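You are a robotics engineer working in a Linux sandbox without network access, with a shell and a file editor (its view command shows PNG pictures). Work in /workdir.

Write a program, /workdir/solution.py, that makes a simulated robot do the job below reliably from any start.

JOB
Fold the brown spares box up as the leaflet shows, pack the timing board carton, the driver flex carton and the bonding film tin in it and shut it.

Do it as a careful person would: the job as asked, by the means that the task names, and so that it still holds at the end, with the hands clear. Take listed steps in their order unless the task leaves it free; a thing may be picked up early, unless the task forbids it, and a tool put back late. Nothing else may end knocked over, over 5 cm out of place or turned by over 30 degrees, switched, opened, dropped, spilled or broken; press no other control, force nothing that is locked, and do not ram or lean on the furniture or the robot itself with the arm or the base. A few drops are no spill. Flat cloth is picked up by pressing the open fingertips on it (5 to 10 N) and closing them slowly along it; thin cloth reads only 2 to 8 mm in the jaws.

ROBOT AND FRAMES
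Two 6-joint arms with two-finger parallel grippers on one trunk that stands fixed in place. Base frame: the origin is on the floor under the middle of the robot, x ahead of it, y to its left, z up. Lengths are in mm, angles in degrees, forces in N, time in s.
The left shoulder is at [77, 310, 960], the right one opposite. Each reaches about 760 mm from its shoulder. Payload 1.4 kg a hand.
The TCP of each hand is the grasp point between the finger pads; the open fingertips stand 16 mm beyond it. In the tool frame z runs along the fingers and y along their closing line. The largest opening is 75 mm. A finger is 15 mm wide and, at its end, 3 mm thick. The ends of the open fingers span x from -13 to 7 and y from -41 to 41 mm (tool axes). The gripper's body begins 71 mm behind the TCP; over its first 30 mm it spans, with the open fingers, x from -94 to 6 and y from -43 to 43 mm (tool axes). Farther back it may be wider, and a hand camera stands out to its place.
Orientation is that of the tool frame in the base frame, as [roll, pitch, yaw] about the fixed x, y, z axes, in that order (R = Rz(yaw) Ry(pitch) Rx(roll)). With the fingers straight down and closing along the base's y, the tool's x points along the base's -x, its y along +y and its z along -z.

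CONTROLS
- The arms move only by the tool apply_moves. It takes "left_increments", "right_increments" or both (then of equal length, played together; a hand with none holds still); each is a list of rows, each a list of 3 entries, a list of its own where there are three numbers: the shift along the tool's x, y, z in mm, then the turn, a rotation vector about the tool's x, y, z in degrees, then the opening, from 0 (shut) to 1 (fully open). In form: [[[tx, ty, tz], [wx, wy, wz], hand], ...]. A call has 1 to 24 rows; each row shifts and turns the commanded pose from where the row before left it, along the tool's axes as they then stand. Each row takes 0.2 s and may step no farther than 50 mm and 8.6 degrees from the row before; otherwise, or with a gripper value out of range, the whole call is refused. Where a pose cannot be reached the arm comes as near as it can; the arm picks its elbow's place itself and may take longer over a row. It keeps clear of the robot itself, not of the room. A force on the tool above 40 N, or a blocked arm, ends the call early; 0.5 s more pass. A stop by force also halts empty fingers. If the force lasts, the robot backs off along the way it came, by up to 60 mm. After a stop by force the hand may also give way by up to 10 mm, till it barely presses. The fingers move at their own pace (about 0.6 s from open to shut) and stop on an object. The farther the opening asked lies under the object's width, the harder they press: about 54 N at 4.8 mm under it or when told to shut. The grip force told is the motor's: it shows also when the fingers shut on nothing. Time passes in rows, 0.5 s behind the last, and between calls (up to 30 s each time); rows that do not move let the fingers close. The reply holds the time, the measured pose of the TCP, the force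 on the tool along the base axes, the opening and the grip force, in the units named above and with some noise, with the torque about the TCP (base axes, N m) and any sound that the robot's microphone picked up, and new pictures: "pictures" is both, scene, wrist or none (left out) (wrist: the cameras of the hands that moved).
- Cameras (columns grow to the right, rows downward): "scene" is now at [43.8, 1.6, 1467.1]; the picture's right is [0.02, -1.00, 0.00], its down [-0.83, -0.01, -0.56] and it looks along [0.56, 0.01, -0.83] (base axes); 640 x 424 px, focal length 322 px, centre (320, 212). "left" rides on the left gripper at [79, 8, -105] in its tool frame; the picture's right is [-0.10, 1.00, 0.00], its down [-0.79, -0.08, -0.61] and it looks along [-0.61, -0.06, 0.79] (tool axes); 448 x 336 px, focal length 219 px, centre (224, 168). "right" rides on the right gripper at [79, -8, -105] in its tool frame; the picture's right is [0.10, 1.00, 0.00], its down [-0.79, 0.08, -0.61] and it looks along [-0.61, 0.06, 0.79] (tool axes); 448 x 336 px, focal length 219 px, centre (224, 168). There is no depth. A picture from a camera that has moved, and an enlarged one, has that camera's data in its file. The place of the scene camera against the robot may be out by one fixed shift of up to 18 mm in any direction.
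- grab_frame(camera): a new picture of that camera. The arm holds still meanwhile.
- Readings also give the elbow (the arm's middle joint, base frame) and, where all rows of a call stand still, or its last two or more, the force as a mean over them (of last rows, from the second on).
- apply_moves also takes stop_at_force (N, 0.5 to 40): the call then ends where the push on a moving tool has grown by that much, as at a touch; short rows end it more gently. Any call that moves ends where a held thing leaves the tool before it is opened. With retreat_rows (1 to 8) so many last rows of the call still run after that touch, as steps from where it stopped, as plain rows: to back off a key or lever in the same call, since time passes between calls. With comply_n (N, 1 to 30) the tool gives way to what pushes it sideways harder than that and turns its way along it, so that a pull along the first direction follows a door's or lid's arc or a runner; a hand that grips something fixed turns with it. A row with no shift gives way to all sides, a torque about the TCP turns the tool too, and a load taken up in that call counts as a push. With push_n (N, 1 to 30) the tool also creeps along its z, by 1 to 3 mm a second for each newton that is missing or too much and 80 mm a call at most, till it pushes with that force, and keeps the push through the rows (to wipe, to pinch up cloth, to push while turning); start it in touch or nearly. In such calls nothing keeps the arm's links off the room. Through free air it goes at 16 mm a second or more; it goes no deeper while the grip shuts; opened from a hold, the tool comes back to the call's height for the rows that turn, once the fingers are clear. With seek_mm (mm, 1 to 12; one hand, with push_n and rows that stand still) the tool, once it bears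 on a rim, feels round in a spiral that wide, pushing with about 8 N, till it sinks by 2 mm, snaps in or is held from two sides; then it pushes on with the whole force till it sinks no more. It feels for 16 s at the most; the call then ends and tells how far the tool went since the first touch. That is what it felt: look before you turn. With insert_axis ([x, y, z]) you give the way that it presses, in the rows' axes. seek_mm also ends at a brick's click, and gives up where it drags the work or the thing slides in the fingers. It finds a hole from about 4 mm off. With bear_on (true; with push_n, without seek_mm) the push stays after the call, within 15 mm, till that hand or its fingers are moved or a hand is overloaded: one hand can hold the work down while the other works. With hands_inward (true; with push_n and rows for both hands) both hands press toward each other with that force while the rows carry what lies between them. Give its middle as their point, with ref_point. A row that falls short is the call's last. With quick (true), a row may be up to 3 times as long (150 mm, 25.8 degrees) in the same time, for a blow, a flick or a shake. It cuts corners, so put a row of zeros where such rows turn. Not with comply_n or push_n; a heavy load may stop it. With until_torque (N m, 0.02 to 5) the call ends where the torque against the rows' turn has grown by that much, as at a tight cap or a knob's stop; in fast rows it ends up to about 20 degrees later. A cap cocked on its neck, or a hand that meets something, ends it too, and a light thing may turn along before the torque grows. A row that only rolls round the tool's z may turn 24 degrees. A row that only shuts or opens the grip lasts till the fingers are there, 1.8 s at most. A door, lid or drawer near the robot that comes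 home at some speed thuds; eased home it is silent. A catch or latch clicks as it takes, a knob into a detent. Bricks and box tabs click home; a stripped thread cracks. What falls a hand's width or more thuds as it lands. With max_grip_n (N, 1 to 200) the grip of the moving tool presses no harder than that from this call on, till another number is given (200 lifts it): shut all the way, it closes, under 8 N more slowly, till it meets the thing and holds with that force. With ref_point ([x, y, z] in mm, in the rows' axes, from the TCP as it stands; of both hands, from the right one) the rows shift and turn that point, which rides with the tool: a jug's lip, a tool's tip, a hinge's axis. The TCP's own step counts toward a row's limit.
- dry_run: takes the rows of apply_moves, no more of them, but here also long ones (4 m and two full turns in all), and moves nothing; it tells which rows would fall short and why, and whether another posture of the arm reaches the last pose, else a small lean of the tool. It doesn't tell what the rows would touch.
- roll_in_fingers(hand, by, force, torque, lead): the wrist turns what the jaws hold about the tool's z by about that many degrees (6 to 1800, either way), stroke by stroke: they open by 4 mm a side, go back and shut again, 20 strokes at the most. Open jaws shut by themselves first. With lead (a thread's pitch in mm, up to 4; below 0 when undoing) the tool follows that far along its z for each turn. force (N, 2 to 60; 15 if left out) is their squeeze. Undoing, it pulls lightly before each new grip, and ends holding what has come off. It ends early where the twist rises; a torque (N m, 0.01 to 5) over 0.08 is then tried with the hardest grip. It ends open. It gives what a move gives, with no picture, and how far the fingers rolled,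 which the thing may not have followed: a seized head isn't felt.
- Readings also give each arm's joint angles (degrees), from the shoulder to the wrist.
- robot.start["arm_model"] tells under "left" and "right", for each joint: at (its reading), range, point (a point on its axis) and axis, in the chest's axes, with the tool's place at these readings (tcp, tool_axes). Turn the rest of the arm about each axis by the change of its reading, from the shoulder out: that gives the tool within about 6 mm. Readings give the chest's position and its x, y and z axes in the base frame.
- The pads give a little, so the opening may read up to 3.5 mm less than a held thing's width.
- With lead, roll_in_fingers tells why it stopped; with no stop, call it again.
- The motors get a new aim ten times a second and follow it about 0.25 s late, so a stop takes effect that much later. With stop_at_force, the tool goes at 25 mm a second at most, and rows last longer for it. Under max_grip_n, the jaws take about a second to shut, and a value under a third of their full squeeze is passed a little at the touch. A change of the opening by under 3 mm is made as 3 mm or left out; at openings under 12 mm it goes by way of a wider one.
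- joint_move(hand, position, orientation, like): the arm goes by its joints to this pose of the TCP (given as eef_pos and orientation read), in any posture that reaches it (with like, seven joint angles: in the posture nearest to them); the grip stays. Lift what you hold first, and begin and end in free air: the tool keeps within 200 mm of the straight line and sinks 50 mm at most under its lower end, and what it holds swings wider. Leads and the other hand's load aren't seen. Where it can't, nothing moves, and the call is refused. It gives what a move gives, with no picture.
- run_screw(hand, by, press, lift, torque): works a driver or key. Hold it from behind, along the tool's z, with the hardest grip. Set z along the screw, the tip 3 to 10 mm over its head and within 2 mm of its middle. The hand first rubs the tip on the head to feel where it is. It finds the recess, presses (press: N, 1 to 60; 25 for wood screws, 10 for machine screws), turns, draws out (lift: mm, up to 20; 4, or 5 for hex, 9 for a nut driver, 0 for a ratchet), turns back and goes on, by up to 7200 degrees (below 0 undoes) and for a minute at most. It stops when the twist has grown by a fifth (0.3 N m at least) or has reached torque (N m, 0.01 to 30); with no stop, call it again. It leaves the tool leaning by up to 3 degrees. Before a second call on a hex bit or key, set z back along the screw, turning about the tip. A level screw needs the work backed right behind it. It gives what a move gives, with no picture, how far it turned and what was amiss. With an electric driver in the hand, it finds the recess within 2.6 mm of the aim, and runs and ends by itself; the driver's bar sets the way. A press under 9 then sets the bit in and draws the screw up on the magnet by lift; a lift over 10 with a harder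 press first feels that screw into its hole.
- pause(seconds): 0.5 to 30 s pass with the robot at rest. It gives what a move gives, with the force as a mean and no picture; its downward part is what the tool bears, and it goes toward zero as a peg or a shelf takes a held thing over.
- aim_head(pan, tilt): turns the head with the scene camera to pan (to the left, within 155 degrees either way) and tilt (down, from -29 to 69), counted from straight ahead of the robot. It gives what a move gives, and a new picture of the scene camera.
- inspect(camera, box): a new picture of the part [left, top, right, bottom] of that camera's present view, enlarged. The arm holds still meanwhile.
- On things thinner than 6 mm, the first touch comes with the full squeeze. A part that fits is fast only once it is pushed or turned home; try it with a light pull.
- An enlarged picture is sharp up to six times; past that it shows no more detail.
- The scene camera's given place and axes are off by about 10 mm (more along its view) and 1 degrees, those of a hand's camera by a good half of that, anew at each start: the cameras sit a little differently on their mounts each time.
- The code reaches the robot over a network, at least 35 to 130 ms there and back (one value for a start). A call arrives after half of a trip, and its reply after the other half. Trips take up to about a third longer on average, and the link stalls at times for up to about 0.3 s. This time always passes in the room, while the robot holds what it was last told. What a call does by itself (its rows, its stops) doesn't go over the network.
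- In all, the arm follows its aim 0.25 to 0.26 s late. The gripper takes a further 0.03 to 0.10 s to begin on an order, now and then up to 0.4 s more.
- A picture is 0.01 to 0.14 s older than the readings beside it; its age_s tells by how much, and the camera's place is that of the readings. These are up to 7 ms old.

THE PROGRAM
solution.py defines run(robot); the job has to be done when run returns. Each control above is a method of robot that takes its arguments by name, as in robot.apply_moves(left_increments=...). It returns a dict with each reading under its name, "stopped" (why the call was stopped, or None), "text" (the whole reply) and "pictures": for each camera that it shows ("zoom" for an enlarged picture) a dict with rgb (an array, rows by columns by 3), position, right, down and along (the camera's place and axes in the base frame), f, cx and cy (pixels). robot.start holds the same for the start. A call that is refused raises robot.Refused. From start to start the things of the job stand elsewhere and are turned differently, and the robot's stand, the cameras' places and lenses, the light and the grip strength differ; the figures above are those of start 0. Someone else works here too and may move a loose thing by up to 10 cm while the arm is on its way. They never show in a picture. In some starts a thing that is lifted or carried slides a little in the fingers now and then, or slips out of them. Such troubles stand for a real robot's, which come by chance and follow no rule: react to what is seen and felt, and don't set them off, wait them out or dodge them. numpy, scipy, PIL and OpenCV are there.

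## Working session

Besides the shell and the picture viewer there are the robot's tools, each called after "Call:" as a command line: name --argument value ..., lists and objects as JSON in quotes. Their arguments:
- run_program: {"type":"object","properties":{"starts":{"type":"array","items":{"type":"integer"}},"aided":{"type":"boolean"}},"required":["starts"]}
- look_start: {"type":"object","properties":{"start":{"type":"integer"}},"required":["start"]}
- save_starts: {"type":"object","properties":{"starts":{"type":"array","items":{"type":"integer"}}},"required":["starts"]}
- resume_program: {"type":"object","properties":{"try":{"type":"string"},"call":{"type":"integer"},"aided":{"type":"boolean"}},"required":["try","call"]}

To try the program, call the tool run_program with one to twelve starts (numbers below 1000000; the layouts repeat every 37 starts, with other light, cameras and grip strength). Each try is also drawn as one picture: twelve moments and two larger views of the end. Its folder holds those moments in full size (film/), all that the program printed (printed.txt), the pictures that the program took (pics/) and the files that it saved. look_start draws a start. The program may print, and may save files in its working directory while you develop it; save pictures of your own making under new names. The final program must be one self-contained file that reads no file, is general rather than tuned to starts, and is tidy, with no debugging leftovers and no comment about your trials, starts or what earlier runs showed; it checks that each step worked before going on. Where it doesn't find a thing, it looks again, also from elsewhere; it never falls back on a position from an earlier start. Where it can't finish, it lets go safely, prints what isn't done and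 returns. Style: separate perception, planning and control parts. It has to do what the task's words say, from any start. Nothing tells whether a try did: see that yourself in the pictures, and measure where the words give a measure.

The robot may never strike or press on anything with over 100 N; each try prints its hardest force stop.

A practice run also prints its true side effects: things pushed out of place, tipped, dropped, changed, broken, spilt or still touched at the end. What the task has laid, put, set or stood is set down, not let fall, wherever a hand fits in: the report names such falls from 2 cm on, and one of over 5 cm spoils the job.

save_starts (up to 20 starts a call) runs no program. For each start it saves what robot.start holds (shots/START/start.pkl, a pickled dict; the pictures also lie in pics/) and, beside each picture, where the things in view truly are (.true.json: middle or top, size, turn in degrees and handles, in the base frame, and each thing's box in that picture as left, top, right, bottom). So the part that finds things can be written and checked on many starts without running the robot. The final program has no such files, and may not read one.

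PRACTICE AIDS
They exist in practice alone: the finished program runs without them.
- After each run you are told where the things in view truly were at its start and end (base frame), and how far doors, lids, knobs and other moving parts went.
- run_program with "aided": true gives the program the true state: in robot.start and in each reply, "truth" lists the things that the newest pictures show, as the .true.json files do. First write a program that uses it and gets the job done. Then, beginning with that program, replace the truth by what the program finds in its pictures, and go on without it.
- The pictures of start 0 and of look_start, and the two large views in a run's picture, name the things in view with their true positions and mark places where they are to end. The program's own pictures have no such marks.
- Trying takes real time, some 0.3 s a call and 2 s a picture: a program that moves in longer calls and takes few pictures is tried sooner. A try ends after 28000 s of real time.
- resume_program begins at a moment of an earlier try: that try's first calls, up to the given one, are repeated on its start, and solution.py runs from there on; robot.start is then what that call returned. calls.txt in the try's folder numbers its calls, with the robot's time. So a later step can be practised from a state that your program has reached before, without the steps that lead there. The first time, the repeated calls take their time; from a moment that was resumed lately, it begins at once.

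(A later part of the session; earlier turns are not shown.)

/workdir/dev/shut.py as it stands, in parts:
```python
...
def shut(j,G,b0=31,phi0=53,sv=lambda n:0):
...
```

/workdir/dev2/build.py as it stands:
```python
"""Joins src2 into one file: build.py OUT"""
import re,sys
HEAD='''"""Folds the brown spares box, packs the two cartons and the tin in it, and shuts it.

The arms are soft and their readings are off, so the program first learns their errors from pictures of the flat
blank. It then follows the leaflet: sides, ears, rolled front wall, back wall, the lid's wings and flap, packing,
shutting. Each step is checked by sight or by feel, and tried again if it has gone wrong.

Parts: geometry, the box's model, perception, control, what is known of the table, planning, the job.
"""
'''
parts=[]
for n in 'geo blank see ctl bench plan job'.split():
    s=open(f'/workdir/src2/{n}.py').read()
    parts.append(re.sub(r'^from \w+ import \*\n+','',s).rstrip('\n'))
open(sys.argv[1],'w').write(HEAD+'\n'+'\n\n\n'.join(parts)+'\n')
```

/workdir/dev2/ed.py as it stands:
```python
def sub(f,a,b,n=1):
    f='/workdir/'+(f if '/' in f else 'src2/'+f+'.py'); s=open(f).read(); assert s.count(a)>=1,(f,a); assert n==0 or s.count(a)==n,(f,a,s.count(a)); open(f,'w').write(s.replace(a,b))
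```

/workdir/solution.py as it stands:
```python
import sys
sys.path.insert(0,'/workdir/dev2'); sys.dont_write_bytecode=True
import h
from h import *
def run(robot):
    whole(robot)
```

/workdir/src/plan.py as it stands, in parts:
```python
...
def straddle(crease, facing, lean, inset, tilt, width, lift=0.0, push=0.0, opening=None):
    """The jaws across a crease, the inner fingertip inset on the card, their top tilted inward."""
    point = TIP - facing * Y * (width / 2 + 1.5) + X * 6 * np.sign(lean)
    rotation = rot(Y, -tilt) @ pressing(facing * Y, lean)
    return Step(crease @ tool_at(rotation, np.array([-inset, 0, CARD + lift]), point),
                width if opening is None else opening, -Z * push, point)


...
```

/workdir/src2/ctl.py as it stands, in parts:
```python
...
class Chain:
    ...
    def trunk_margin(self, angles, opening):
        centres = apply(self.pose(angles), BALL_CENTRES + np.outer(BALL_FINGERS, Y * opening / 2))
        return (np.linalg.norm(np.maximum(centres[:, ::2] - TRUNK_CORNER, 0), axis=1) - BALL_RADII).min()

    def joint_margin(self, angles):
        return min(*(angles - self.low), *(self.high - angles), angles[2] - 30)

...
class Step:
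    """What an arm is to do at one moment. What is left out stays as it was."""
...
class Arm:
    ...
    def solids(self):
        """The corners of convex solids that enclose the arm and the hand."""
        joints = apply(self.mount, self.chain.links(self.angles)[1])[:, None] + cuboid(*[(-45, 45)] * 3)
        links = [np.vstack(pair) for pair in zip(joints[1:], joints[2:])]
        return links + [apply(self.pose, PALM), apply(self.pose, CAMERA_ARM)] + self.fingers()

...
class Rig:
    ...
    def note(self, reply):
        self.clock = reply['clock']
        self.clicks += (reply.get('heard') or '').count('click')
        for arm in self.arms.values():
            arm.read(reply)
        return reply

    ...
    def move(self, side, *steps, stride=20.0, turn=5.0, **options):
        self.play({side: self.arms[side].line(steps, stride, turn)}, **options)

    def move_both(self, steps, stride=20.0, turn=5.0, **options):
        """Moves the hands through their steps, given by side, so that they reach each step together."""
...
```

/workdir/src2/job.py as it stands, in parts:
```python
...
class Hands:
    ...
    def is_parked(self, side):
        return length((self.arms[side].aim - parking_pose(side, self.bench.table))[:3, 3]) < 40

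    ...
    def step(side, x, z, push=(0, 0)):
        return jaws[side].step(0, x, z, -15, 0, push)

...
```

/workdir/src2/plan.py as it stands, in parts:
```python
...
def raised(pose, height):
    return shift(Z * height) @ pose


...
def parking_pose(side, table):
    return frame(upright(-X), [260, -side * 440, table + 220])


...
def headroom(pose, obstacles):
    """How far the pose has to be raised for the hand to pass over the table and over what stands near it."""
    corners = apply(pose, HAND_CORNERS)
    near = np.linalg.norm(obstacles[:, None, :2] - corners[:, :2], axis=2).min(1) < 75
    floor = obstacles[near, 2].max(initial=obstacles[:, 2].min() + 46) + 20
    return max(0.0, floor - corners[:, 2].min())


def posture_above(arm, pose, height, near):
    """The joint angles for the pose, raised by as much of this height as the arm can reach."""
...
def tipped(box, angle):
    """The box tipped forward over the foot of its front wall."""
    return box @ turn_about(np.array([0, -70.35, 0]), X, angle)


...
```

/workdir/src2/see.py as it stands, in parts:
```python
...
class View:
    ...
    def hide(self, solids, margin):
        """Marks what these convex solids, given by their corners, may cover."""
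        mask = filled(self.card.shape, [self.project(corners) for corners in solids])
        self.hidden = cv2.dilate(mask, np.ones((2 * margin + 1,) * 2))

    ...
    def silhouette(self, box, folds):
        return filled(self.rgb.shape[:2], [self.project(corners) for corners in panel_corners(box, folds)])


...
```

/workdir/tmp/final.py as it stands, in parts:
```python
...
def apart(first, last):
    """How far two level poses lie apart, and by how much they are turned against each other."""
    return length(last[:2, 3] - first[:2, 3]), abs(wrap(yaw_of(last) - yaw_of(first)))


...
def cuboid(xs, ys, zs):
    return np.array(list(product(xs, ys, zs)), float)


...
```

View /workdir/tmp/a.png

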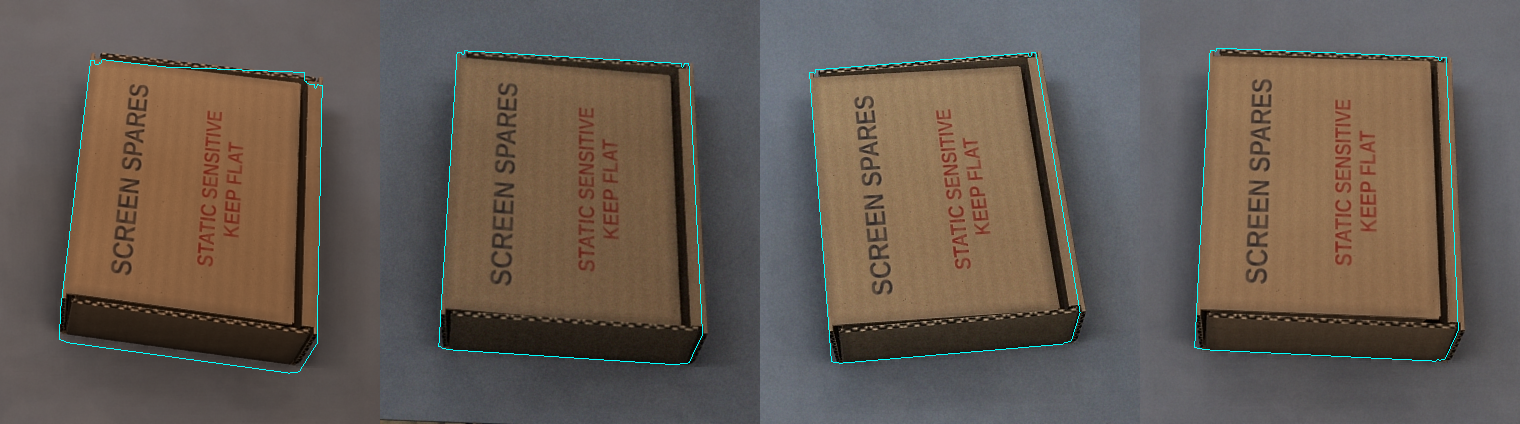

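```bash
cd /workdir; cat src2/geo.py src2/plan.py
```

```text
from contextlib import suppress
from functools import partial
from itertools import product

import cv2
import numpy as np
from scipy import ndimage
from scipy.optimize import least_squares
from scipy.spatial.transform import Rotation

# =============================================================================
# Geometry. Poses are 4 x 4 matrices; lengths in mm, angles in degrees.
# =============================================================================

X, Y, Z = np.eye(3)


class Trouble(Exception):
    """A step of the job cannot be finished."""


def sin(degrees):
    return np.sin(np.radians(degrees))


def cos(degrees):
    return np.cos(np.radians(degrees))


def direction(degrees):
    return np.array([cos(degrees), sin(degrees)])


def length(vector):
    return float(np.linalg.norm(vector))


def wrap(degrees, period=360.0):
    """The same angle between minus and plus half a period."""
    return (degrees + period / 2) % period - period / 2


def rot(axis, degrees):
    x, y, z = np.asarray(axis) / length(axis)
    cross = np.array([[0, -z, y], [z, 0, -x], [-y, x, 0]])
    return np.eye(3) + sin(degrees) * cross + (1 - cos(degrees)) * cross @ cross


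def rotvec(rotation):
    return Rotation.from_matrix(rotation).as_rotvec(degrees=True)


def frame(rotation=np.eye(3), origin=(0, 0, 0)):
    pose = np.eye(4)
    pose[:3, :3], pose[:3, 3] = rotation, origin
    return pose


def level(x, y, z, yaw):
    return frame(rot(Z, yaw), [x, y, z])


def shift(offset):
    return frame(origin=offset)


def turn_about(point, axis, degrees):
    rotation = rot(axis, degrees)
    return frame(rotation, point - rotation @ point)


def nudge(twist):
    """The pose for a shift followed by a rotation vector."""
    return frame(Rotation.from_rotvec(twist[3:], degrees=True).as_matrix(), twist[:3])


def twist_of(pose):
    return np.r_[pose[:3, 3], rotvec(pose[:3, :3])]


def inverse(pose):
    return frame(pose[:3, :3].T, -pose[:3, :3].T @ pose[:3, 3])


def apply(pose, points):
    return np.asarray(points, float) @ pose[:3, :3].T + pose[:3, 3]


def yaw_of(pose):
    return float(np.degrees(np.arctan2(pose[1, 0], pose[0, 0])))


def apart(first, last):
    """How far two level poses lie apart, and by how much they are turned against each other."""
    return length(last[:2, 3] - first[:2, 3]), abs(wrap(yaw_of(last) - yaw_of(first)))


def is_near(first, last, distance, turn):
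    return bool(np.all(np.less(apart(first, last), (distance, turn))))


def between(first, last, part):
    return first @ nudge(twist_of(inverse(first) @ last) * part)


def steps_between(first, last, stride, turn):
    """How many steps of at most this stride and turn lead from one pose to another."""
    twist = twist_of(inverse(first) @ last)
    return int(np.ceil(max(length(twist[:3]) / stride, length(twist[3:]) / turn, 1)))


def cuboid(xs, ys, zs):
    return np.array(list(product(xs, ys, zs)), float)


def orthonormal(*columns):
    return Rotation.from_matrix(np.column_stack(columns)).as_matrix()
from bench import *

# =============================================================================
# Planning: ways through free air
# =============================================================================

HAND_CORNERS = np.array([[x, y, z] for x, z, half in ((6, 16, 41), (-94, -71, 43), (92, -105, 21))
                         for y in (-half, half)])


def upright(heading):
    """The tool pointing straight down, with its x axis (the camera's side) along this level heading."""
    return np.column_stack([heading, np.cross(-Z, heading), -Z])


def leaning(heading, lean):
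    """The tool with its camera towards this heading and its top leaning that way too."""
    return rot(np.cross(Z, heading), lean) @ upright(heading)


def tool_at(rotation, place, point=TIP):
    """The pose of the tool that is turned so and has this point of it at this place."""
    return frame(rotation, place - rotation @ point)


def raised(pose, height):
    return shift(Z * height) @ pose


def drawn_back(pose, distance):
    return pose @ shift(-Z * distance)


def parking_pose(side, table):
    return frame(upright(-X), [260, -side * 440, table + 220])


def lookout_poses(side, table):
    """Poses from which a hand's camera sees its half of the table."""
    return [frame(upright(-X), [x, -side * y, table + 230]) for x, y in ((420, 380), (420, 160), (300, 250))]


def headroom(pose, obstacles):
    """How far the pose has to be raised for the hand to pass over the table and over what stands near it."""
    corners = apply(pose, HAND_CORNERS)
    near = np.linalg.norm(obstacles[:, None, :2] - corners[:, :2], axis=2).min(1) < 75
    floor = obstacles[near, 2].max(initial=obstacles[:, 2].min() + 46) + 20
    return max(0.0, floor - corners[:, 2].min())


def posture_above(arm, pose, height, near):
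    """The joint angles for the pose, raised by as much of this height as the arm can reach."""
    for part, seed in product((1, 0.8, 0.6, 0.4, 0), (near, arm.chain.zero)):
        angles = arm.solve(raised(pose, part * height), seed)
        if angles is not None:
            return angles
    raise Trouble(f'the {arm.hand} hand cannot reach {pose[:3, 3].round()}')


def transit(arm, step, obstacles):
    """A path that rises over the obstacles, swings to above the step's pose and comes straight down to it."""
    first, last = (posture_above(arm, pose, headroom(pose, obstacles), arm.goal.angles) for pose in (arm.aim, step.pose))
    path = arm.line([Step(arm.pose_at(first), push=NO_PUSH)], stride=25)
    swing = np.linspace(first, last, int(np.abs(last - first).max() / 6) + 2)
    heights = ndimage.maximum_filter1d([headroom(arm.pose_at(angles), obstacles) for angles in swing], 3)
    for angles, height in zip(swing[1:], heights[1:]):
        path.append(path[-1].towards(step, 1, posture_above(arm, arm.pose_at(angles), height, angles)))
    return path + arm.line([step], stride=25, last=path[-1])


def margins(arm, poses, opening=0.0):
    """How far the arm has stayed from its joints' limits, from being stretched and from the trunk, up to each pose."""
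    found, angles = np.full(len(poses), -np.inf), arm.chain.zero
    for k, pose in enumerate(poses):
        angles = arm.solve(pose, angles, opening)
        if angles is None:
            break
        readings = angles - arm.offsets
        found[k] = min(arm.chain.joint_margin(angles), arm.chain.joint_margin(readings), arm.chain.trunk_margin(readings, opening))
    return np.minimum.accumulate(found)


def ease(arm, poses, opening=0.0):
    return margins(arm, poses, opening)[-1]


def survey_poses(arm, side, box):
    """Varied poses from which the hand's camera sees the flat blank, ordered so that the ways are short."""
    chance = np.random.default_rng(0)
    farthest = apply(box, RIM)[:, 0].max() - 60
    postures = []
    for spread in np.linspace(0, 1, 2000):      # the middle of the blank first, then its outer parts too
        rotation = (rot(Z, side * chance.uniform(-60, 100)) @ rot(X, chance.uniform(-35, 35))
                    @ rot(Y, chance.uniform(-25, 30)) @ upright(-X))
        spot = apply(box, [chance.uniform(-70, 70) * (1 + spread), chance.uniform(-80, 60 + 200 * spread), 0])
        pose = tool_at(rotation, spot - rotation @ [-0.4, 0, 0.92] * chance.uniform(180, 250), arm.camera[:3, 3])
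        corners = apply(pose, HAND_CORNERS)
        if corners[:, 2].min() > box[2, 3] + 75 and 190 < corners[:, 0].min() and corners[:, 0].max() < farthest:
            if ease(arm, [pose], FULL_OPENING) > 6:
                postures.append(arm.solve(pose, arm.chain.zero))
        if len(postures) == 60:
            break
    if len(postures) < 5:
        raise Trouble(f'the blank lies out of reach of the {arm.hand} hand')
    postures = np.array(postures)
    scaled = postures / postures.std(0)
    chosen = [0]
    while len(chosen) < min(12, len(postures) / 4):
        chosen.append(np.linalg.norm(scaled[:, None] - scaled[chosen], axis=2).min(1).argmax())
    ordered = [arm.goal.angles]
    while chosen:
        nearest = min(chosen, key=lambda k: np.abs(postures[k] - ordered[-1]).max())
        chosen.remove(nearest)
        ordered.append(postures[nearest])
    return [arm.pose_at(angles) for angles in ordered[1:]]


# =============================================================================
# Planning: where the box stands for each part of the job, and its ways there
# =============================================================================

STATIONS = {'sides': [(370, 0, -90)],                                       # x, y and yaw; the best first
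            'front': [(420, -20, -55), (420, -35, -44), (420, -50, -34)],
            'lid': [(478, -105, 22)],
            'shut': [(420, -60, 0)]}
DRAG_SPOTS = [(68, -149), (110, -98), (110, 92), (105, 168), (105, 208), (54, 264)]    # near corners of panels


def kept_from_leaflet(box, folds, room):
    return shift(X * min(0.0, room.short_of_leaflet(np.vstack(panel_corners(box, folds))).min() - 5)) @ box


def station(name, folds, room, table):
    """The box's pose in which the arms best reach what they have to, as far as the table allows."""
    for x, y, yaw in STATIONS[name]:
        box = kept_from_leaflet(level(max(x, room.edge + 150) if name == 'front' else x, y, table, yaw), folds, room)
        if box[0, 3] > x - 12:
            break
    return box


def sliding_way(box, goal, folds, room):
    """The poses through which the box slides to the goal."""
    return [box] + [kept_from_leaflet(between(box, goal, part), folds, room) for part in np.linspace(0, 1, 9)[1:]]


def stroke_way(box, goal, room, share=1.0):
    """The poses of the flat blank in one stroke towards the goal."""
    middle = apply(box, BLANK_MIDDLE)
    offset = apply(goal, BLANK_MIDDLE) - middle
    offset *= 120 / max(length(offset), 120)
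    turn = np.clip(wrap(yaw_of(goal) - yaw_of(box)), -50, 50)
    poses = [shift(offset * part) @ turn_about(middle, Z, turn * part) @ box for part in np.linspace(0, share, 7)]
    return [box] + [kept_from_leaflet(pose, FLAT, room) for pose in poses[1:]]


def drag_stroke(arms, boxes, room):
    """For each hand, the fingertip's poses that slide the blank through the box poses; None if there are none."""
    tracks = [np.array([apply(box, [side * x, y, CARD]) for box in boxes]) for x, y in DRAG_SPOTS for side in SIDES]
    choices = {LEFT: [], RIGHT: []}
    for (side, arm), track in product(arms.items(), tracks):
        crossing = max(0.0, (side * track[:, 1]).max() - 40)     # into the other arm's half
        if track[:, 0].min() > max(room.edge + 20, 260) and crossing < 100:
            towards_foot = (arm.chain.points[0] - track.mean(0)) * [1, 1, 0]
            poses = [tool_at(leaning(towards_foot / length(towards_foot), 20), place) for place in track]
            margin = min(ease(arm, poses), ease(arm, [shift(-20 * X - 7 * Z) @ pose for pose in poses]))
            if margin > 3 and room.short_of_leaflet(track).min() > 80:
                choices[side].append((min(margin, 15) - crossing / 3, track, poses))
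    best, stroke = 0, None
    for (left_merit, left_track, left_poses), (right_merit, right_track, right_poses) in product(*choices.values()):
        gap = (left_track - right_track)[:, 1].min()
        score = min(gap, 220) + 3 * min(left_merit, right_merit)
        if gap > 140 and score > best:
            best, stroke = score, {LEFT: left_poses, RIGHT: right_poses}
    return stroke


class Footprint:
    """The part of the table that the box sweeps over in the course of the job."""

    CELL = 4.0
    ORIGIN = np.array([0.0, -700.0])

    def __init__(self, box, folds, room, by_way_of=None):
        table, boxes = box[2, 3], [box] if by_way_of is None else sliding_way(box, by_way_of, folds, room)
        sides, front = (station(name, FLAT, room, table) for name in ('sides', 'front'))
        lid, shut = (station(name, TRAY, room, table) for name in ('lid', 'shut'))
        if folds['side', LEFT] < 45:
            for _ in range(5):
                boxes += stroke_way(boxes[-1], sides, room)
        if folds['front'] < 80:
            boxes += sliding_way(boxes[-1], front, FLAT, room)
        sweep = [(each, folds) for each in boxes]
        for first, last in ((boxes[-1], lid), (lid, front), (front, shut)):
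            sweep += [(each, TRAY) for each in sliding_way(first, last, TRAY, room)]
        shapes = [(corners[:, :2] - self.ORIGIN) / self.CELL for each in sweep for corners in panel_corners(*each)]
        self.distances = ndimage.distance_transform_edt(filled((350, 250), shapes) == 0) * self.CELL

    def distance(self, points):
        return sample(self.distances, (points[..., :2] - self.ORIGIN) / self.CELL, 0.0)


# =============================================================================
# Planning: the fingers on the box
# =============================================================================

OUTER, INNER = 1, -1


def crease_frame(name, along=0.0):
    """A frame on the table under this place of a panel's crease: x towards the panel's free edge, z up."""
    panel = PANELS[name]
    outward = np.cross(Z, panel.axis)
    return frame(np.column_stack([outward, -panel.axis, Z]), panel.crease * [1, 1, 0] + along * np.abs(panel.axis))


class Jaws:
    """Steps for jaws that close across a crease. Places and pushes are given along the crease frame's x and z."""

    def __init__(self, crease, facing, lean=0):
        self.crease, self.facing, self.lean = crease, facing, lean
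        self.outward = crease[:3, 0]

    def fingertip(self, finger, width):
        return TIP + finger * self.facing * Y * width / 2 + X * 6 * np.sign(self.lean)

    def step(self, finger, x, z, tilt, width, push=(0, 0), opening=None):
        """This finger's tip at a place, with the top of the tool tilted inward."""
        point = self.fingertip(finger, width)
        rotation = rot(Y, -tilt) @ leaning(self.facing * Y, self.lean)
        return Step(self.crease @ tool_at(rotation, np.array([x, 0, z]), point), width if opening is None else opening,
                    self.crease[:3, :3] @ [push[0], 0, push[1]], point)

    def fingers(self):
        """The makers of steps for the outer finger, for the middle between the fingers and for the inner finger."""
        return [partial(self.step, finger) for finger in (OUTER, 0, INNER)]

    def place(self, pose, finger=0, width=0):
        """Where a fingertip, or else the middle between them, is when the tool has this pose."""
        return apply(inverse(self.crease) @ pose, self.fingertip(finger, width))[::2]


def fingertip_on(box, side, x, y, z, lean, forward=0):
    """The shut fingers of this side's hand on a place of its half of the box, their top leaning outward and forward."""
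    return box @ tool_at(rot(Y, side * lean) @ leaning(-Y, forward), np.array([side * x, y, z]))


def side_wall_grip(side):
    return tool_at(upright(-Y), np.array([side * 86.5, 10, CARD + 8]))


def front_wall_grip(x):
    return tool_at(upright(-X), np.array([x, -65.6, 9]))


def box_under(pose, grip, table):
    """The level pose of the box that a hand in this pose holds with this grip."""
    yaw = yaw_of(pose @ inverse(grip))
    return level(*(pose[:3, 3] - rot(Z, yaw) @ grip[:3, 3])[:2], table, yaw)


def tipped(box, angle):
    """The box tipped forward over the foot of its front wall."""
    return box @ turn_about(np.array([0, -70.35, 0]), X, angle)


def pinch(panel, tip, along, camera, lean, opening, push):
    """The jaws on both faces of a panel. The tip's place and the ways of fingers and camera are those on the flat blank."""
    rotation = np.column_stack([camera, np.cross(along, camera), along]) @ rot(Y, -lean)
    return Step(panel @ tool_at(rotation, np.array(tip) + Z * CARD / 2), opening, panel[:3, 2] * push, TIP)


def ear_pinch(box, ear, angle, opening=0, back=0, push=0, lean=15, radius=36, offset=0):
    name, side = ear
    end = 1 if name == 'back ear' else -1
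    panel = box @ panel_poses({**FLAT, ('side', side): 93, ear: angle})[ear]
    tip = [side * (110.7 + back), end * (65.8 + radius), offset]
    return pinch(panel, tip, -side * X, -end * Y, lean, opening, push)


def ear_reach(box, ear, rest, angle, lean, back=0):
    """The open jaws round an ear that rests at a smaller angle than the one to which they are turned."""
    return ear_pinch(box, ear, angle, 46, back, lean=lean, radius=30, offset=-35 * np.tan(np.radians(angle - rest)))


def ear_sweep(arm, box, ear, rest):
    """The angle and the lean at which the hand takes an ear and the greatest angle to which it turns it; or None."""
    starts = sorted(product(np.arange(rest, rest + 51, 4), range(15, 46, 5)), key=lambda start: 2 * start[0] + start[1])
    start = next((each for each in starts if ease(arm, [ear_reach(box, ear, rest, *each).pose], 46) > 5), None)
    ends = np.arange(80, 161, 5)
    end = ends[margins(arm, [ear_pinch(box, ear, angle).pose for angle in ends], 20) > 2].max(initial=0)
    return (*start, end) if start and end >= 125 else None


def lid_hold(box, side):
    return fingertip_on(box, side, 72, 148, CARD + 1, 30, 16)


def ear_station(arms, box, folds, room, side):
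    """A pose of the box in which this side's ears can be folded: its present one, if that will do."""
    def will_do(pose):
        return ease(arms[-side], [lid_hold(pose, -side)]) > 4 and all(
            ear_sweep(arms[side], pose, ear, folds[ear]) for ear in ears_to_fold(folds, side))

    if will_do(box):
        return box
    x, y, yaw = STATIONS['sides'][0]
    for error, turn in product((10, 5, 0), (0, 8, 16)):
        pose = kept_from_leaflet(level(x, y, box[2, 3], yaw - side * turn), folds, room)
        if will_do(shift(-error * X) @ pose):
            return pose
    raise Trouble('there is no room to fold the ears')


def ears_to_fold(folds, side):
    return [ear for ear in (('back ear', side), ('front ear', side)) if folds[ear] < 80]


def wing_pinch(box, side, slope, angle, opening=0, back=0):
    panel = box @ panel_poses({**FLAT, 'back': slope, ('wing', side): angle})['wing', side]
    return pinch(panel, [side * 108, 210 + back, 0], -Y, -side * X, -5, opening, 0)


def flap_pinch(box, slope, angle, opening=0, back=0):
    panel = box @ panel_poses({**FLAT, 'back': slope, 'flap': angle})['flap']
    return pinch(panel, [-20, 258.8 + back, 0], -Y, -X, 15, opening, 0)


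def lid_pinch(box, slope, bend=0, opening=0, back=0, push=0):
    """The jaws on the lid from beyond its flap. They push as if at the top of the back wall, to spare the lid's crease."""
    poses = panel_poses({**FLAT, 'back': slope, 'lid': bend})
    wall = box @ poses['back']
    pose = pinch(box @ poses['lid'], [-20, 219.8 + back, 0], -Y, -X, 15, opening, 0).pose
    return Step(pose, opening, wall[:3, 2] * push, apply(inverse(pose) @ wall, [0, 113.8, CARD / 2]))


def lid_station(arms, usual, grip):
    """The box's pose, near the usual one, in which the hands best keep clear of the trunk and within their reach."""
    def margin(box):
        ways = ([wing_pinch(box, LEFT, 44, 0, 44, back) for back in (85, 40, 0)],
                [flap_pinch(box, *angles) for angles in ((45, 0), (12, 66), (12, 108))],
                [lid_pinch(tipped(box, 27), 0, opening=60, back=back) for back in (80, 0)])
        return min(ease(arms[RIGHT], [box @ grip, tipped(box, 27) @ grip]),
                   *(ease(arms[LEFT], [step.pose for step in way], way[-1].opening) for way in ways))

    boxes = [shift(X * offset) @ usual for offset in range(-8, 21, 4)]
    return boxes[1 + ndimage.minimum_filter1d([max(margin(box), -20) for box in boxes], 3)[1:-1].argmax()]


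def counter_hold(box, grip, slope, lift):
    """The hand on the front wall, holding the box down against this lift on the lid."""
    inset = lift * (70 + 138 * cos(slope)) / 4 / max(lift, 5)
    return Step(box @ grip, push=-Z * 4 * min(lift, 5), point=apply(inverse(grip), grip[:3, 3] + [0, inset, -16]))


def lid_spot(slope, bend):
    """The place on the outside of the lid at which a finger pushes it, along x and z of the back crease's frame."""
    face = CARD / 2 * direction(slope + bend - 90)
    return [0, CARD / 2] + 44.8 * direction(slope) + 55 * direction(slope + bend) + face


def lid_push(jaws, slope, bend, rake, push=0, offset=(0, 0), opening=0):
    """A finger on the outside of the lid, with the tool raked by this much from the level."""
    return jaws.step(INNER, *lid_spot(slope, bend) + offset, rake - 90, opening, push * direction(slope + bend + 90))


def lid_straddle(jaws, bend, on_lid, on_wall):
    """One finger behind the upright back wall and the other on the lid, pushing with these forces."""
    span = lid_spot(90, bend) - [CARD / 2, 37]
    rake = np.degrees(np.arctan2(-span[0], span[1]))
    step = jaws.step(INNER, *lid_spot(90, bend), rake - 90, length(span), on_lid * direction(180 + bend) - [on_wall, 0])
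    step.point = jaws.fingertip((on_wall - on_lid) / (on_wall + on_lid) if on_wall else INNER, length(span))
    return step


def flap_edge(bend, angle):
    """The place of the flap's free edge, along x and z of the front crease's frame."""
    y, z = 128 * direction(90 + bend) + 37 * direction(90 + bend + angle) + CARD / 2 * direction(bend + angle)
    return np.array([-138 - y, 44.8 + CARD / 2 + z])


def shoehorn(jaws, place, push=0, tilt=-28, opening=21):
    """One steep finger for the flap to slide on. With the other finger outside the front wall, it ends inside that wall."""
    return jaws.step(INNER, *place, tilt, opening, (-push, 0))


# =============================================================================
# Planning: picking and placing the items
# =============================================================================

class Grasp:
    """A way for a hand to hold an item."""

    PLAY = 14.0     # of the open jaws round the item

    def __init__(self, side, item, yaw, lean):
        self.side, self.item, self.lean = side, item, lean
        self.pose = tool_at(leaning(rot(Z, yaw) @ X, lean), Z * (4 + 6 * sin(abs(lean))))
        self.width = item.size[0 if yaw % 180 == 90 else 1]

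    def step(self, place, height=0.0, opening=0.0):
        return Step(raised(place, height) @ self.pose, opening, NO_PUSH, TIP)

    def allow_for(self, miss):
        """Takes in by how much the hand has missed its pose on the item. Along their closing line the jaws centre it."""
        closing = self.pose[:3, 1]
        self.pose = shift(miss - closing * (miss @ closing)) @ self.pose

    def clearance(self, place, obstacles):
        """How far the open hand, round the item in this place, stays from the obstacles."""
        x, y, z = apply(inverse(place @ self.pose), obstacles).T
        depth, y = TIP[2] - z, np.abs(y)
        face = (self.width + self.PLAY) / 2 + np.interp(depth, (0, 28, 80), (2.5, 5.5, 24))
        finger = np.max([-depth, x - 6.5, 0.77 * (-5.5 - 0.84 * depth - x), y - face], axis=0)
        palm = np.max([87 - depth, x - 6.5, -94 - x, y - 45], axis=0)
        camera = np.max([105 - depth, x - 95, -x, y - 24], axis=0)
        return np.min([finger, palm, camera])


def carrying_way(item, first, last, box, obstacles):
    """The poses of an item on a way as low as may be, from above one place to above another, round the box's lid."""
    start, end = (apply(inverse(box), pose[:3, 3]) for pose in (first, last))
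    places = [first, last]
    if abs(end[0]) < 86 and abs(start[0]) > 170 and start[1] > end[1]:
        places.insert(1, shift(box[:3, 0] * (np.sign(start[0]) * 170 - end[0])) @ last)
    way = [first] + [between(one, other, part) for one, other in zip(places, places[1:])
                     for part in np.linspace(0, 1, steps_between(one, other, 12, 5) + 1)[1:]]
    tops = [obstacles[np.linalg.norm(obstacles[:, :2] - pose[:2, 3], axis=1) < item.radius + 15, 2]
            .max(initial=box[2, 3] + 10) for pose in way]
    return [raised(pose, top + 10 - pose[2, 3]) for pose, top in zip(way, ndimage.maximum_filter1d(tops, 5))]


def choose_grasp(arms, item, place, targets, box, obstacles):
    """The grasp with which a hand best takes the item from its place to one of the targets, and that target."""
    options = []
    for side, yaw, lean in product(SIDES, range(0, 360, item.symmetry), (0, 15, -15, 30, -30)):
        grasp = Grasp(side, item, yaw, lean)
        at_place = grasp.clearance(place, obstacles)
        for rank, target in enumerate(targets):
            clearance = min(at_place, grasp.clearance(target, obstacles))
            distance = length((place[:3, 3] - arms[side].chain.points[0])[:2])
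            if clearance > -3:
                options.append((min(clearance, 9) - apart(place, target)[1] / 60 - abs(lean) / 15 - distance / 100 - rank / 99,
                                grasp, target))
    for _, grasp, target in sorted(options, key=lambda option: -option[0]):
        arm, opening = arms[grasp.side], grasp.width + grasp.PLAY
        ends = (place, opening), (raised(place, 50), FULL_OPENING), (target, opening)
        if all(ease(arm, [pose @ grasp.pose], width) > 4 for pose, width in ends):
            way = [raised(place, 50), *carrying_way(item, place, target, box, obstacles)[::2], target]
            if ease(arm, [pose @ grasp.pose for pose in way], opening) > 3:
                return grasp, target
    raise Trouble(f'there is no way to take the {item.name} where it has to go')


def free_places(item, place, others, footprint, room):
    """Poses for the item on the table, out of the box's way and clear of the other items; the nearest first."""
    spots = cuboid(np.arange(300, 540, 20), np.arange(-420, 421, 20), (place[2, 3],))
    free = ((footprint.distance(spots) > item.radius + 45) & (spots[:, 0] > room.edge + item.radius + 35)
            & (room.short_of_leaflet(spots) > 130))
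    for other, pose in others.items():
        free &= np.linalg.norm(spots - pose[:3, 3], axis=1) > item.radius + other.radius + 35
    nearest = sorted(spots[free], key=lambda spot: length(spot - place[:3, 3]))[:8]
    return [frame(place[:3, :3], spot) for spot in nearest]
```

```bash
cd /workdir; awk 'length>120{print FILENAME":"FNR": "$0}' src2/*.py
```

```text
src2/bench.py:55:         """Finds the box and measures the free creases. A box that is held can only be close to where it is thought to be."""
src2/bench.py:116:         """Whether the item, when last seen, lay in its place in the box, clear of where the flap and the wings come down."""
src2/ctl.py:20: # The balls that the robot keeps off its stand: their centres in the tool frame, their radii, and which finger they ride on.
src2/ctl.py:292:             self.note(self.robot.joint_move(hand=arm.hand, position=pose[:3, 3].tolist(), orientation=orientation.tolist(),
src2/ctl.py:339:         """Follows the steps against an uncertain resistance, mending the push along these axes after each short move."""
src2/ctl.py:387:         view.hide([solid for arm in self.arms.values() for solid in arm.solids()] + self.ignored, round(view.focal / 120))
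src2/job.py:36:         steps = {side: Step(parking_pose(side, self.bench.table), point=TIP) for side in sides if not self.is_parked(side)}
src2/job.py:67:         self.rig.move(side, Step(pose, push=NO_PUSH, point=TIP), Step(opening=self.arms[side].width + 18), Step(), Step(),
src2/job.py:98:                     self.rig.move(side, Step(push=NO_PUSH), Step(opening=min(arm.width + 14, FULL_OPENING)), Step(), Step())
src2/job.py:236:         rig.move_both({side: [step(side, -21, 21, (-6, -force)), Step(), Step(), Step()] for side, force in zip(SIDES, forces)})
src2/job.py:239:     rig.move_both({side: [step(side, -17, 25, (-4, -2)), step(side, 14, 32), step(side, 26, 65)] for side in SIDES}, stride=10)
src2/job.py:336:     rig.move(RIGHT, middle(71, 36, -22, 0, (-5, 2)), middle(50, 64, -22, 0, (-3, 0)), middle(22, 76, -30, 0, (-3, 0)), stride=7)
src2/job.py:358:     rig.steer(RIGHT, outer(1.4, 33, -35, 41, (-6, -5)), outer(1.4, 35, -15, 37, (-5, -5)), outer(1.4, 30, 0, 34, (-4, -6)),
src2/job.py:388: LID_FOLDED = {'back': 21, 'flap': 32, **dict.fromkeys(WINGS, 65)}   # the least angles at which these creases have to rest
src2/job.py:427:            for angle, slope, lift in ((27, 0, 0), (24, 5, 2), (21, 10, 4), (18, 15, 5), (12, 24, 5), (6, 33, 5), (0, 42, 5))]
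src2/job.py:638:     rig.move(RIGHT, stop(1.4, 12, 0, 22, (-3, 0)), Step(), stop(1.4, 36, 0, 22, (-3, 0)), stop(1.4, 36, -55, 26, (-4, 0)), turn=7)
src2/job.py:645:     """The right hand bends the flap in and leads it inside the front wall while the lid comes down. Tells whether it is in."""
src2/job.py:659:         rig.move_both({LEFT: [straddle(angle, on_lid, 0.55 * push)], RIGHT: [horn(place, push + extra, tilt)]}, stride=6)
src2/job.py:676:     """Presses the lid's front edge down flush with the top of the front wall, and then that wall down into its slots."""
src2/job.py:737:     print('Not done: ' + ', '.join(name for name, *_ in steps) + '.' if steps else 'The box is folded, packed and shut.')
src2/plan.py:62:     first, last = (posture_above(arm, pose, headroom(pose, obstacles), arm.goal.angles) for pose in (arm.aim, step.pose))
src2/plan.py:79:         found[k] = min(arm.chain.joint_margin(angles), arm.chain.joint_margin(readings), arm.chain.trunk_margin(readings, opening))
src2/plan.py:268:     """The jaws on both faces of a panel. The tip's place and the ways of fingers and camera are those on the flat blank."""
src2/plan.py:330:     """The jaws on the lid from beyond its flap. They push as if at the top of the back wall, to spare the lid's crease."""
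src2/plan.py:383:     """One steep finger for the flap to slide on. With the other finger outside the front wall, it ends inside that wall."""
src2/plan.py:405:         """Takes in by how much the hand has missed its pose on the item. Along their closing line the jaws centre it."""
src2/plan.py:443:                 options.append((min(clearance, 9) - apart(place, target)[1] / 60 - abs(lean) / 15 - distance / 100 - rank / 99,
src2/see.py:101:         return (view.silhouette(box, trial) * gain).sum() - degree * sum(abs(trial[name] - folds[name]) for name in free)
src2/see.py:247:         self.drawings = [cuboid(xs, ys, (table,))[labels.ravel() == k + 1] for k in range(count)]    # brown like the box
```

```bash
cd /workdir/dev2; python3 - <<'E'
from ed import sub
sub('bench','''"""Finds the box and measures the free creases. A box that is held can only be close to where it is thought to be."""''','''"""Finds the box and measures the free creases. A box that is held is sought only close to the hand."""''')
sub('bench','''"""Whether the item, when last seen, lay in its place in the box, clear of where the flap and the wings come down."""''','''"""Whether the item was last seen in its place in the box, clear of where the flap and the wings come down."""''')
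sub('ctl','''# The balls that the robot keeps off its stand: their centres in the tool frame, their radii, and which finger they ride on.''','''# The balls that the robot keeps off its stand: their centres in the tool frame, their radii, the finger they ride on.''')
sub('ctl','''            self.note(self.robot.joint_move(hand=arm.hand, position=pose[:3, 3].tolist(), orientation=orientation.tolist(),
                                            like=np.insert(arm.command, 2, 0).tolist()))''','''            self.note(self.robot.joint_move(hand=arm.hand, position=pose[:3, 3].tolist(),
                                            orientation=orientation.tolist(),
                                            like=np.insert(arm.command, 2, 0).tolist()))''')
sub('ctl','''"""Follows the steps against an uncertain resistance, mending the push along these axes after each short move."""''','''"""Follows the steps against an uncertain resistance, mending the push along these axes after each row."""''')
sub('ctl','''        view.hide([solid for arm in self.arms.values() for solid in arm.solids()] + self.ignored, round(view.focal / 120))''','''        solids = [solid for arm in self.arms.values() for solid in arm.solids()]
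        view.hide(solids + self.ignored, round(view.focal / 120))''')
sub('job','''        steps = {side: Step(parking_pose(side, self.bench.table), point=TIP) for side in sides if not self.is_parked(side)}
        if steps:
            self.go(steps)''','''        away = [side for side in sides if not self.is_parked(side)]
        if away:
            self.go({side: Step(parking_pose(side, self.bench.table), point=TIP) for side in away})''')
sub('job','''        self.rig.move(side, Step(pose, push=NO_PUSH, point=TIP), Step(opening=self.arms[side].width + 18), Step(), Step(),
                      Step(raised(pose, 58)))''','''        self.rig.move(side, Step(pose, push=NO_PUSH, point=TIP), Step(opening=self.arms[side].width + 18),
                      Step(), Step(), Step(raised(pose, 58)))''')
sub('job','''                    self.rig.move(side, Step(push=NO_PUSH), Step(opening=min(arm.width + 14, FULL_OPENING)), Step(), Step())''','''                    opening = min(arm.width + 14, FULL_OPENING)
                    self.rig.move(side, Step(push=NO_PUSH), Step(opening=opening), Step(), Step())''')
sub('job','''        rig.move_both({side: [step(side, -21, 21, (-6, -force)), Step(), Step(), Step()] for side, force in zip(SIDES, forces)})''','''        rig.move_both({side: [step(side, -21, 21, (-6, -force)), Step(), Step(), Step()]
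                       for side, force in zip(SIDES, forces)})''')
sub('job','''step(side, 26, 65)] for side in SIDES}, stride=10)''','''step(side, 26, 65)]
                   for side in SIDES}, stride=10)''')
sub('job','''middle(50, 64, -22, 0, (-3, 0)), middle(22, 76, -30, 0, (-3, 0)), stride=7)''','''middle(50, 64, -22, 0, (-3, 0)),
             middle(22, 76, -30, 0, (-3, 0)), stride=7)''')
sub('job','''outer(1.4, 35, -15, 37, (-5, -5)), outer(1.4, 30, 0, 34, (-4, -6)),
              outer(1.4, 19''','''outer(1.4, 35, -15, 37, (-5, -5)),
              outer(1.4, 30, 0, 34, (-4, -6)), outer(1.4, 19''')
sub('job','''# the least angles at which these creases have to rest''','''# the least angles at which they have to rest''')
sub('job','''    way = [(tipped(box, min(tip, angle)), max(rest, slope), lift)
           for angle, slope, lift in ((27, 0, 0), (24, 5, 2), (21, 10, 4), (18, 15, 5), (12, 24, 5), (6, 33, 5), (0, 42, 5))]''','''    righting = (27, 0, 0), (24, 5, 2), (21, 10, 4), (18, 15, 5), (12, 24, 5), (6, 33, 5), (0, 42, 5)
    way = [(tipped(box, min(tip, angle)), max(rest, slope), lift) for angle, slope, lift in righting]''')
sub('job','''stop(1.4, 36, 0, 22, (-3, 0)), stop(1.4, 36, -55, 26, (-4, 0)), turn=7)''','''stop(1.4, 36, 0, 22, (-3, 0)),
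             stop(1.4, 36, -55, 26, (-4, 0)), turn=7)''')
sub('job','''"""The right hand bends the flap in and leads it inside the front wall while the lid comes down. Tells whether it is in."""''','''"""The right hand leads the flap inside the front wall while the lid comes down. Tells whether it is in."""''')
sub('job','''        rig.move_both({LEFT: [straddle(angle, on_lid, 0.55 * push)], RIGHT: [horn(place, push + extra, tilt)]}, stride=6)''','''        rig.move_both({LEFT: [straddle(angle, on_lid, 0.55 * push)],
                       RIGHT: [horn(place, push + extra, tilt)]}, stride=6)''')
sub('job','''"""Presses the lid's front edge down flush with the top of the front wall, and then that wall down into its slots."""''','''"""Presses the lid's front edge down flush with the top of the front wall, and then that wall into its slots."""''')
sub('job','''    print('Not done: ' + ', '.join(name for name, *_ in steps) + '.' if steps else 'The box is folded, packed and shut.')''','''    if steps:
        print('Not done: ' + ', '.join(name for name, *_ in steps) + '.')
    else:
        print('The box is folded, packed and shut.')''')
sub('plan','''    first, last = (posture_above(arm, pose, headroom(pose, obstacles), arm.goal.angles) for pose in (arm.aim, step.pose))''','''    first, last = (posture_above(arm, pose, headroom(pose, obstacles), arm.goal.angles)
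                   for pose in (arm.aim, step.pose))''')
sub('plan','''arm.chain.joint_margin(readings), arm.chain.trunk_margin(readings, opening))''','''arm.chain.joint_margin(readings),
                       arm.chain.trunk_margin(readings, opening))''')
sub('plan','''"""The jaws on both faces of a panel. The tip's place and the ways of fingers and camera are those on the flat blank."""''','''"""The jaws on both faces of a panel. The tip and the ways of fingers and camera are given on the flat blank."""''')
sub('plan','''"""The jaws on the lid from beyond its flap. They push as if at the top of the back wall, to spare the lid's crease."""''','''"""The jaws on the lid from beyond its flap. They push as if at the back wall's top, to spare the lid's crease."""''')
sub('plan','''"""One steep finger for the flap to slide on. With the other finger outside the front wall, it ends inside that wall."""''','''"""One steep finger for the flap to slide on. It ends inside the front wall, with the other finger outside."""''')
sub('plan','''"""Takes in by how much the hand has missed its pose on the item. Along their closing line the jaws centre it."""''','''"""Takes in by how much the hand has missed its pose on the item, which the jaws centre only between them."""''')
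sub('plan','''                options.append((min(clearance, 9) - apart(place, target)[1] / 60 - abs(lean) / 15 - distance / 100 - rank / 99,
                                grasp, target))''','''                effort = apart(place, target)[1] / 60 + abs(lean) / 15 + distance / 100 + rank / 99
                options.append((min(clearance, 9) - effort, grasp, target))''')
sub('see','''        return (view.silhouette(box, trial) * gain).sum() - degree * sum(abs(trial[name] - folds[name]) for name in free)''','''        change = sum(abs(trial[name] - folds[name]) for name in free)
        return (view.silhouette(box, trial) * gain).sum() - degree * change''')
sub('see','''        self.drawings = [cuboid(xs, ys, (table,))[labels.ravel() == k + 1] for k in range(count)]    # brown like the box''','''        self.drawings = [cuboid(xs, ys, (table,))[labels.ravel() == k + 1] for k in range(count)]    # brown as card''')
E
cd ..; awk 'length>120{print FILENAME":"FNR": "$0}' src2/*.py; python3 dev2/build.py solution.py; wc solution.py; python3 -c "import solution; print('ok')"; rm -rf __pycache__
```

```text
  2275  13062 109596 solution.py
ok
```

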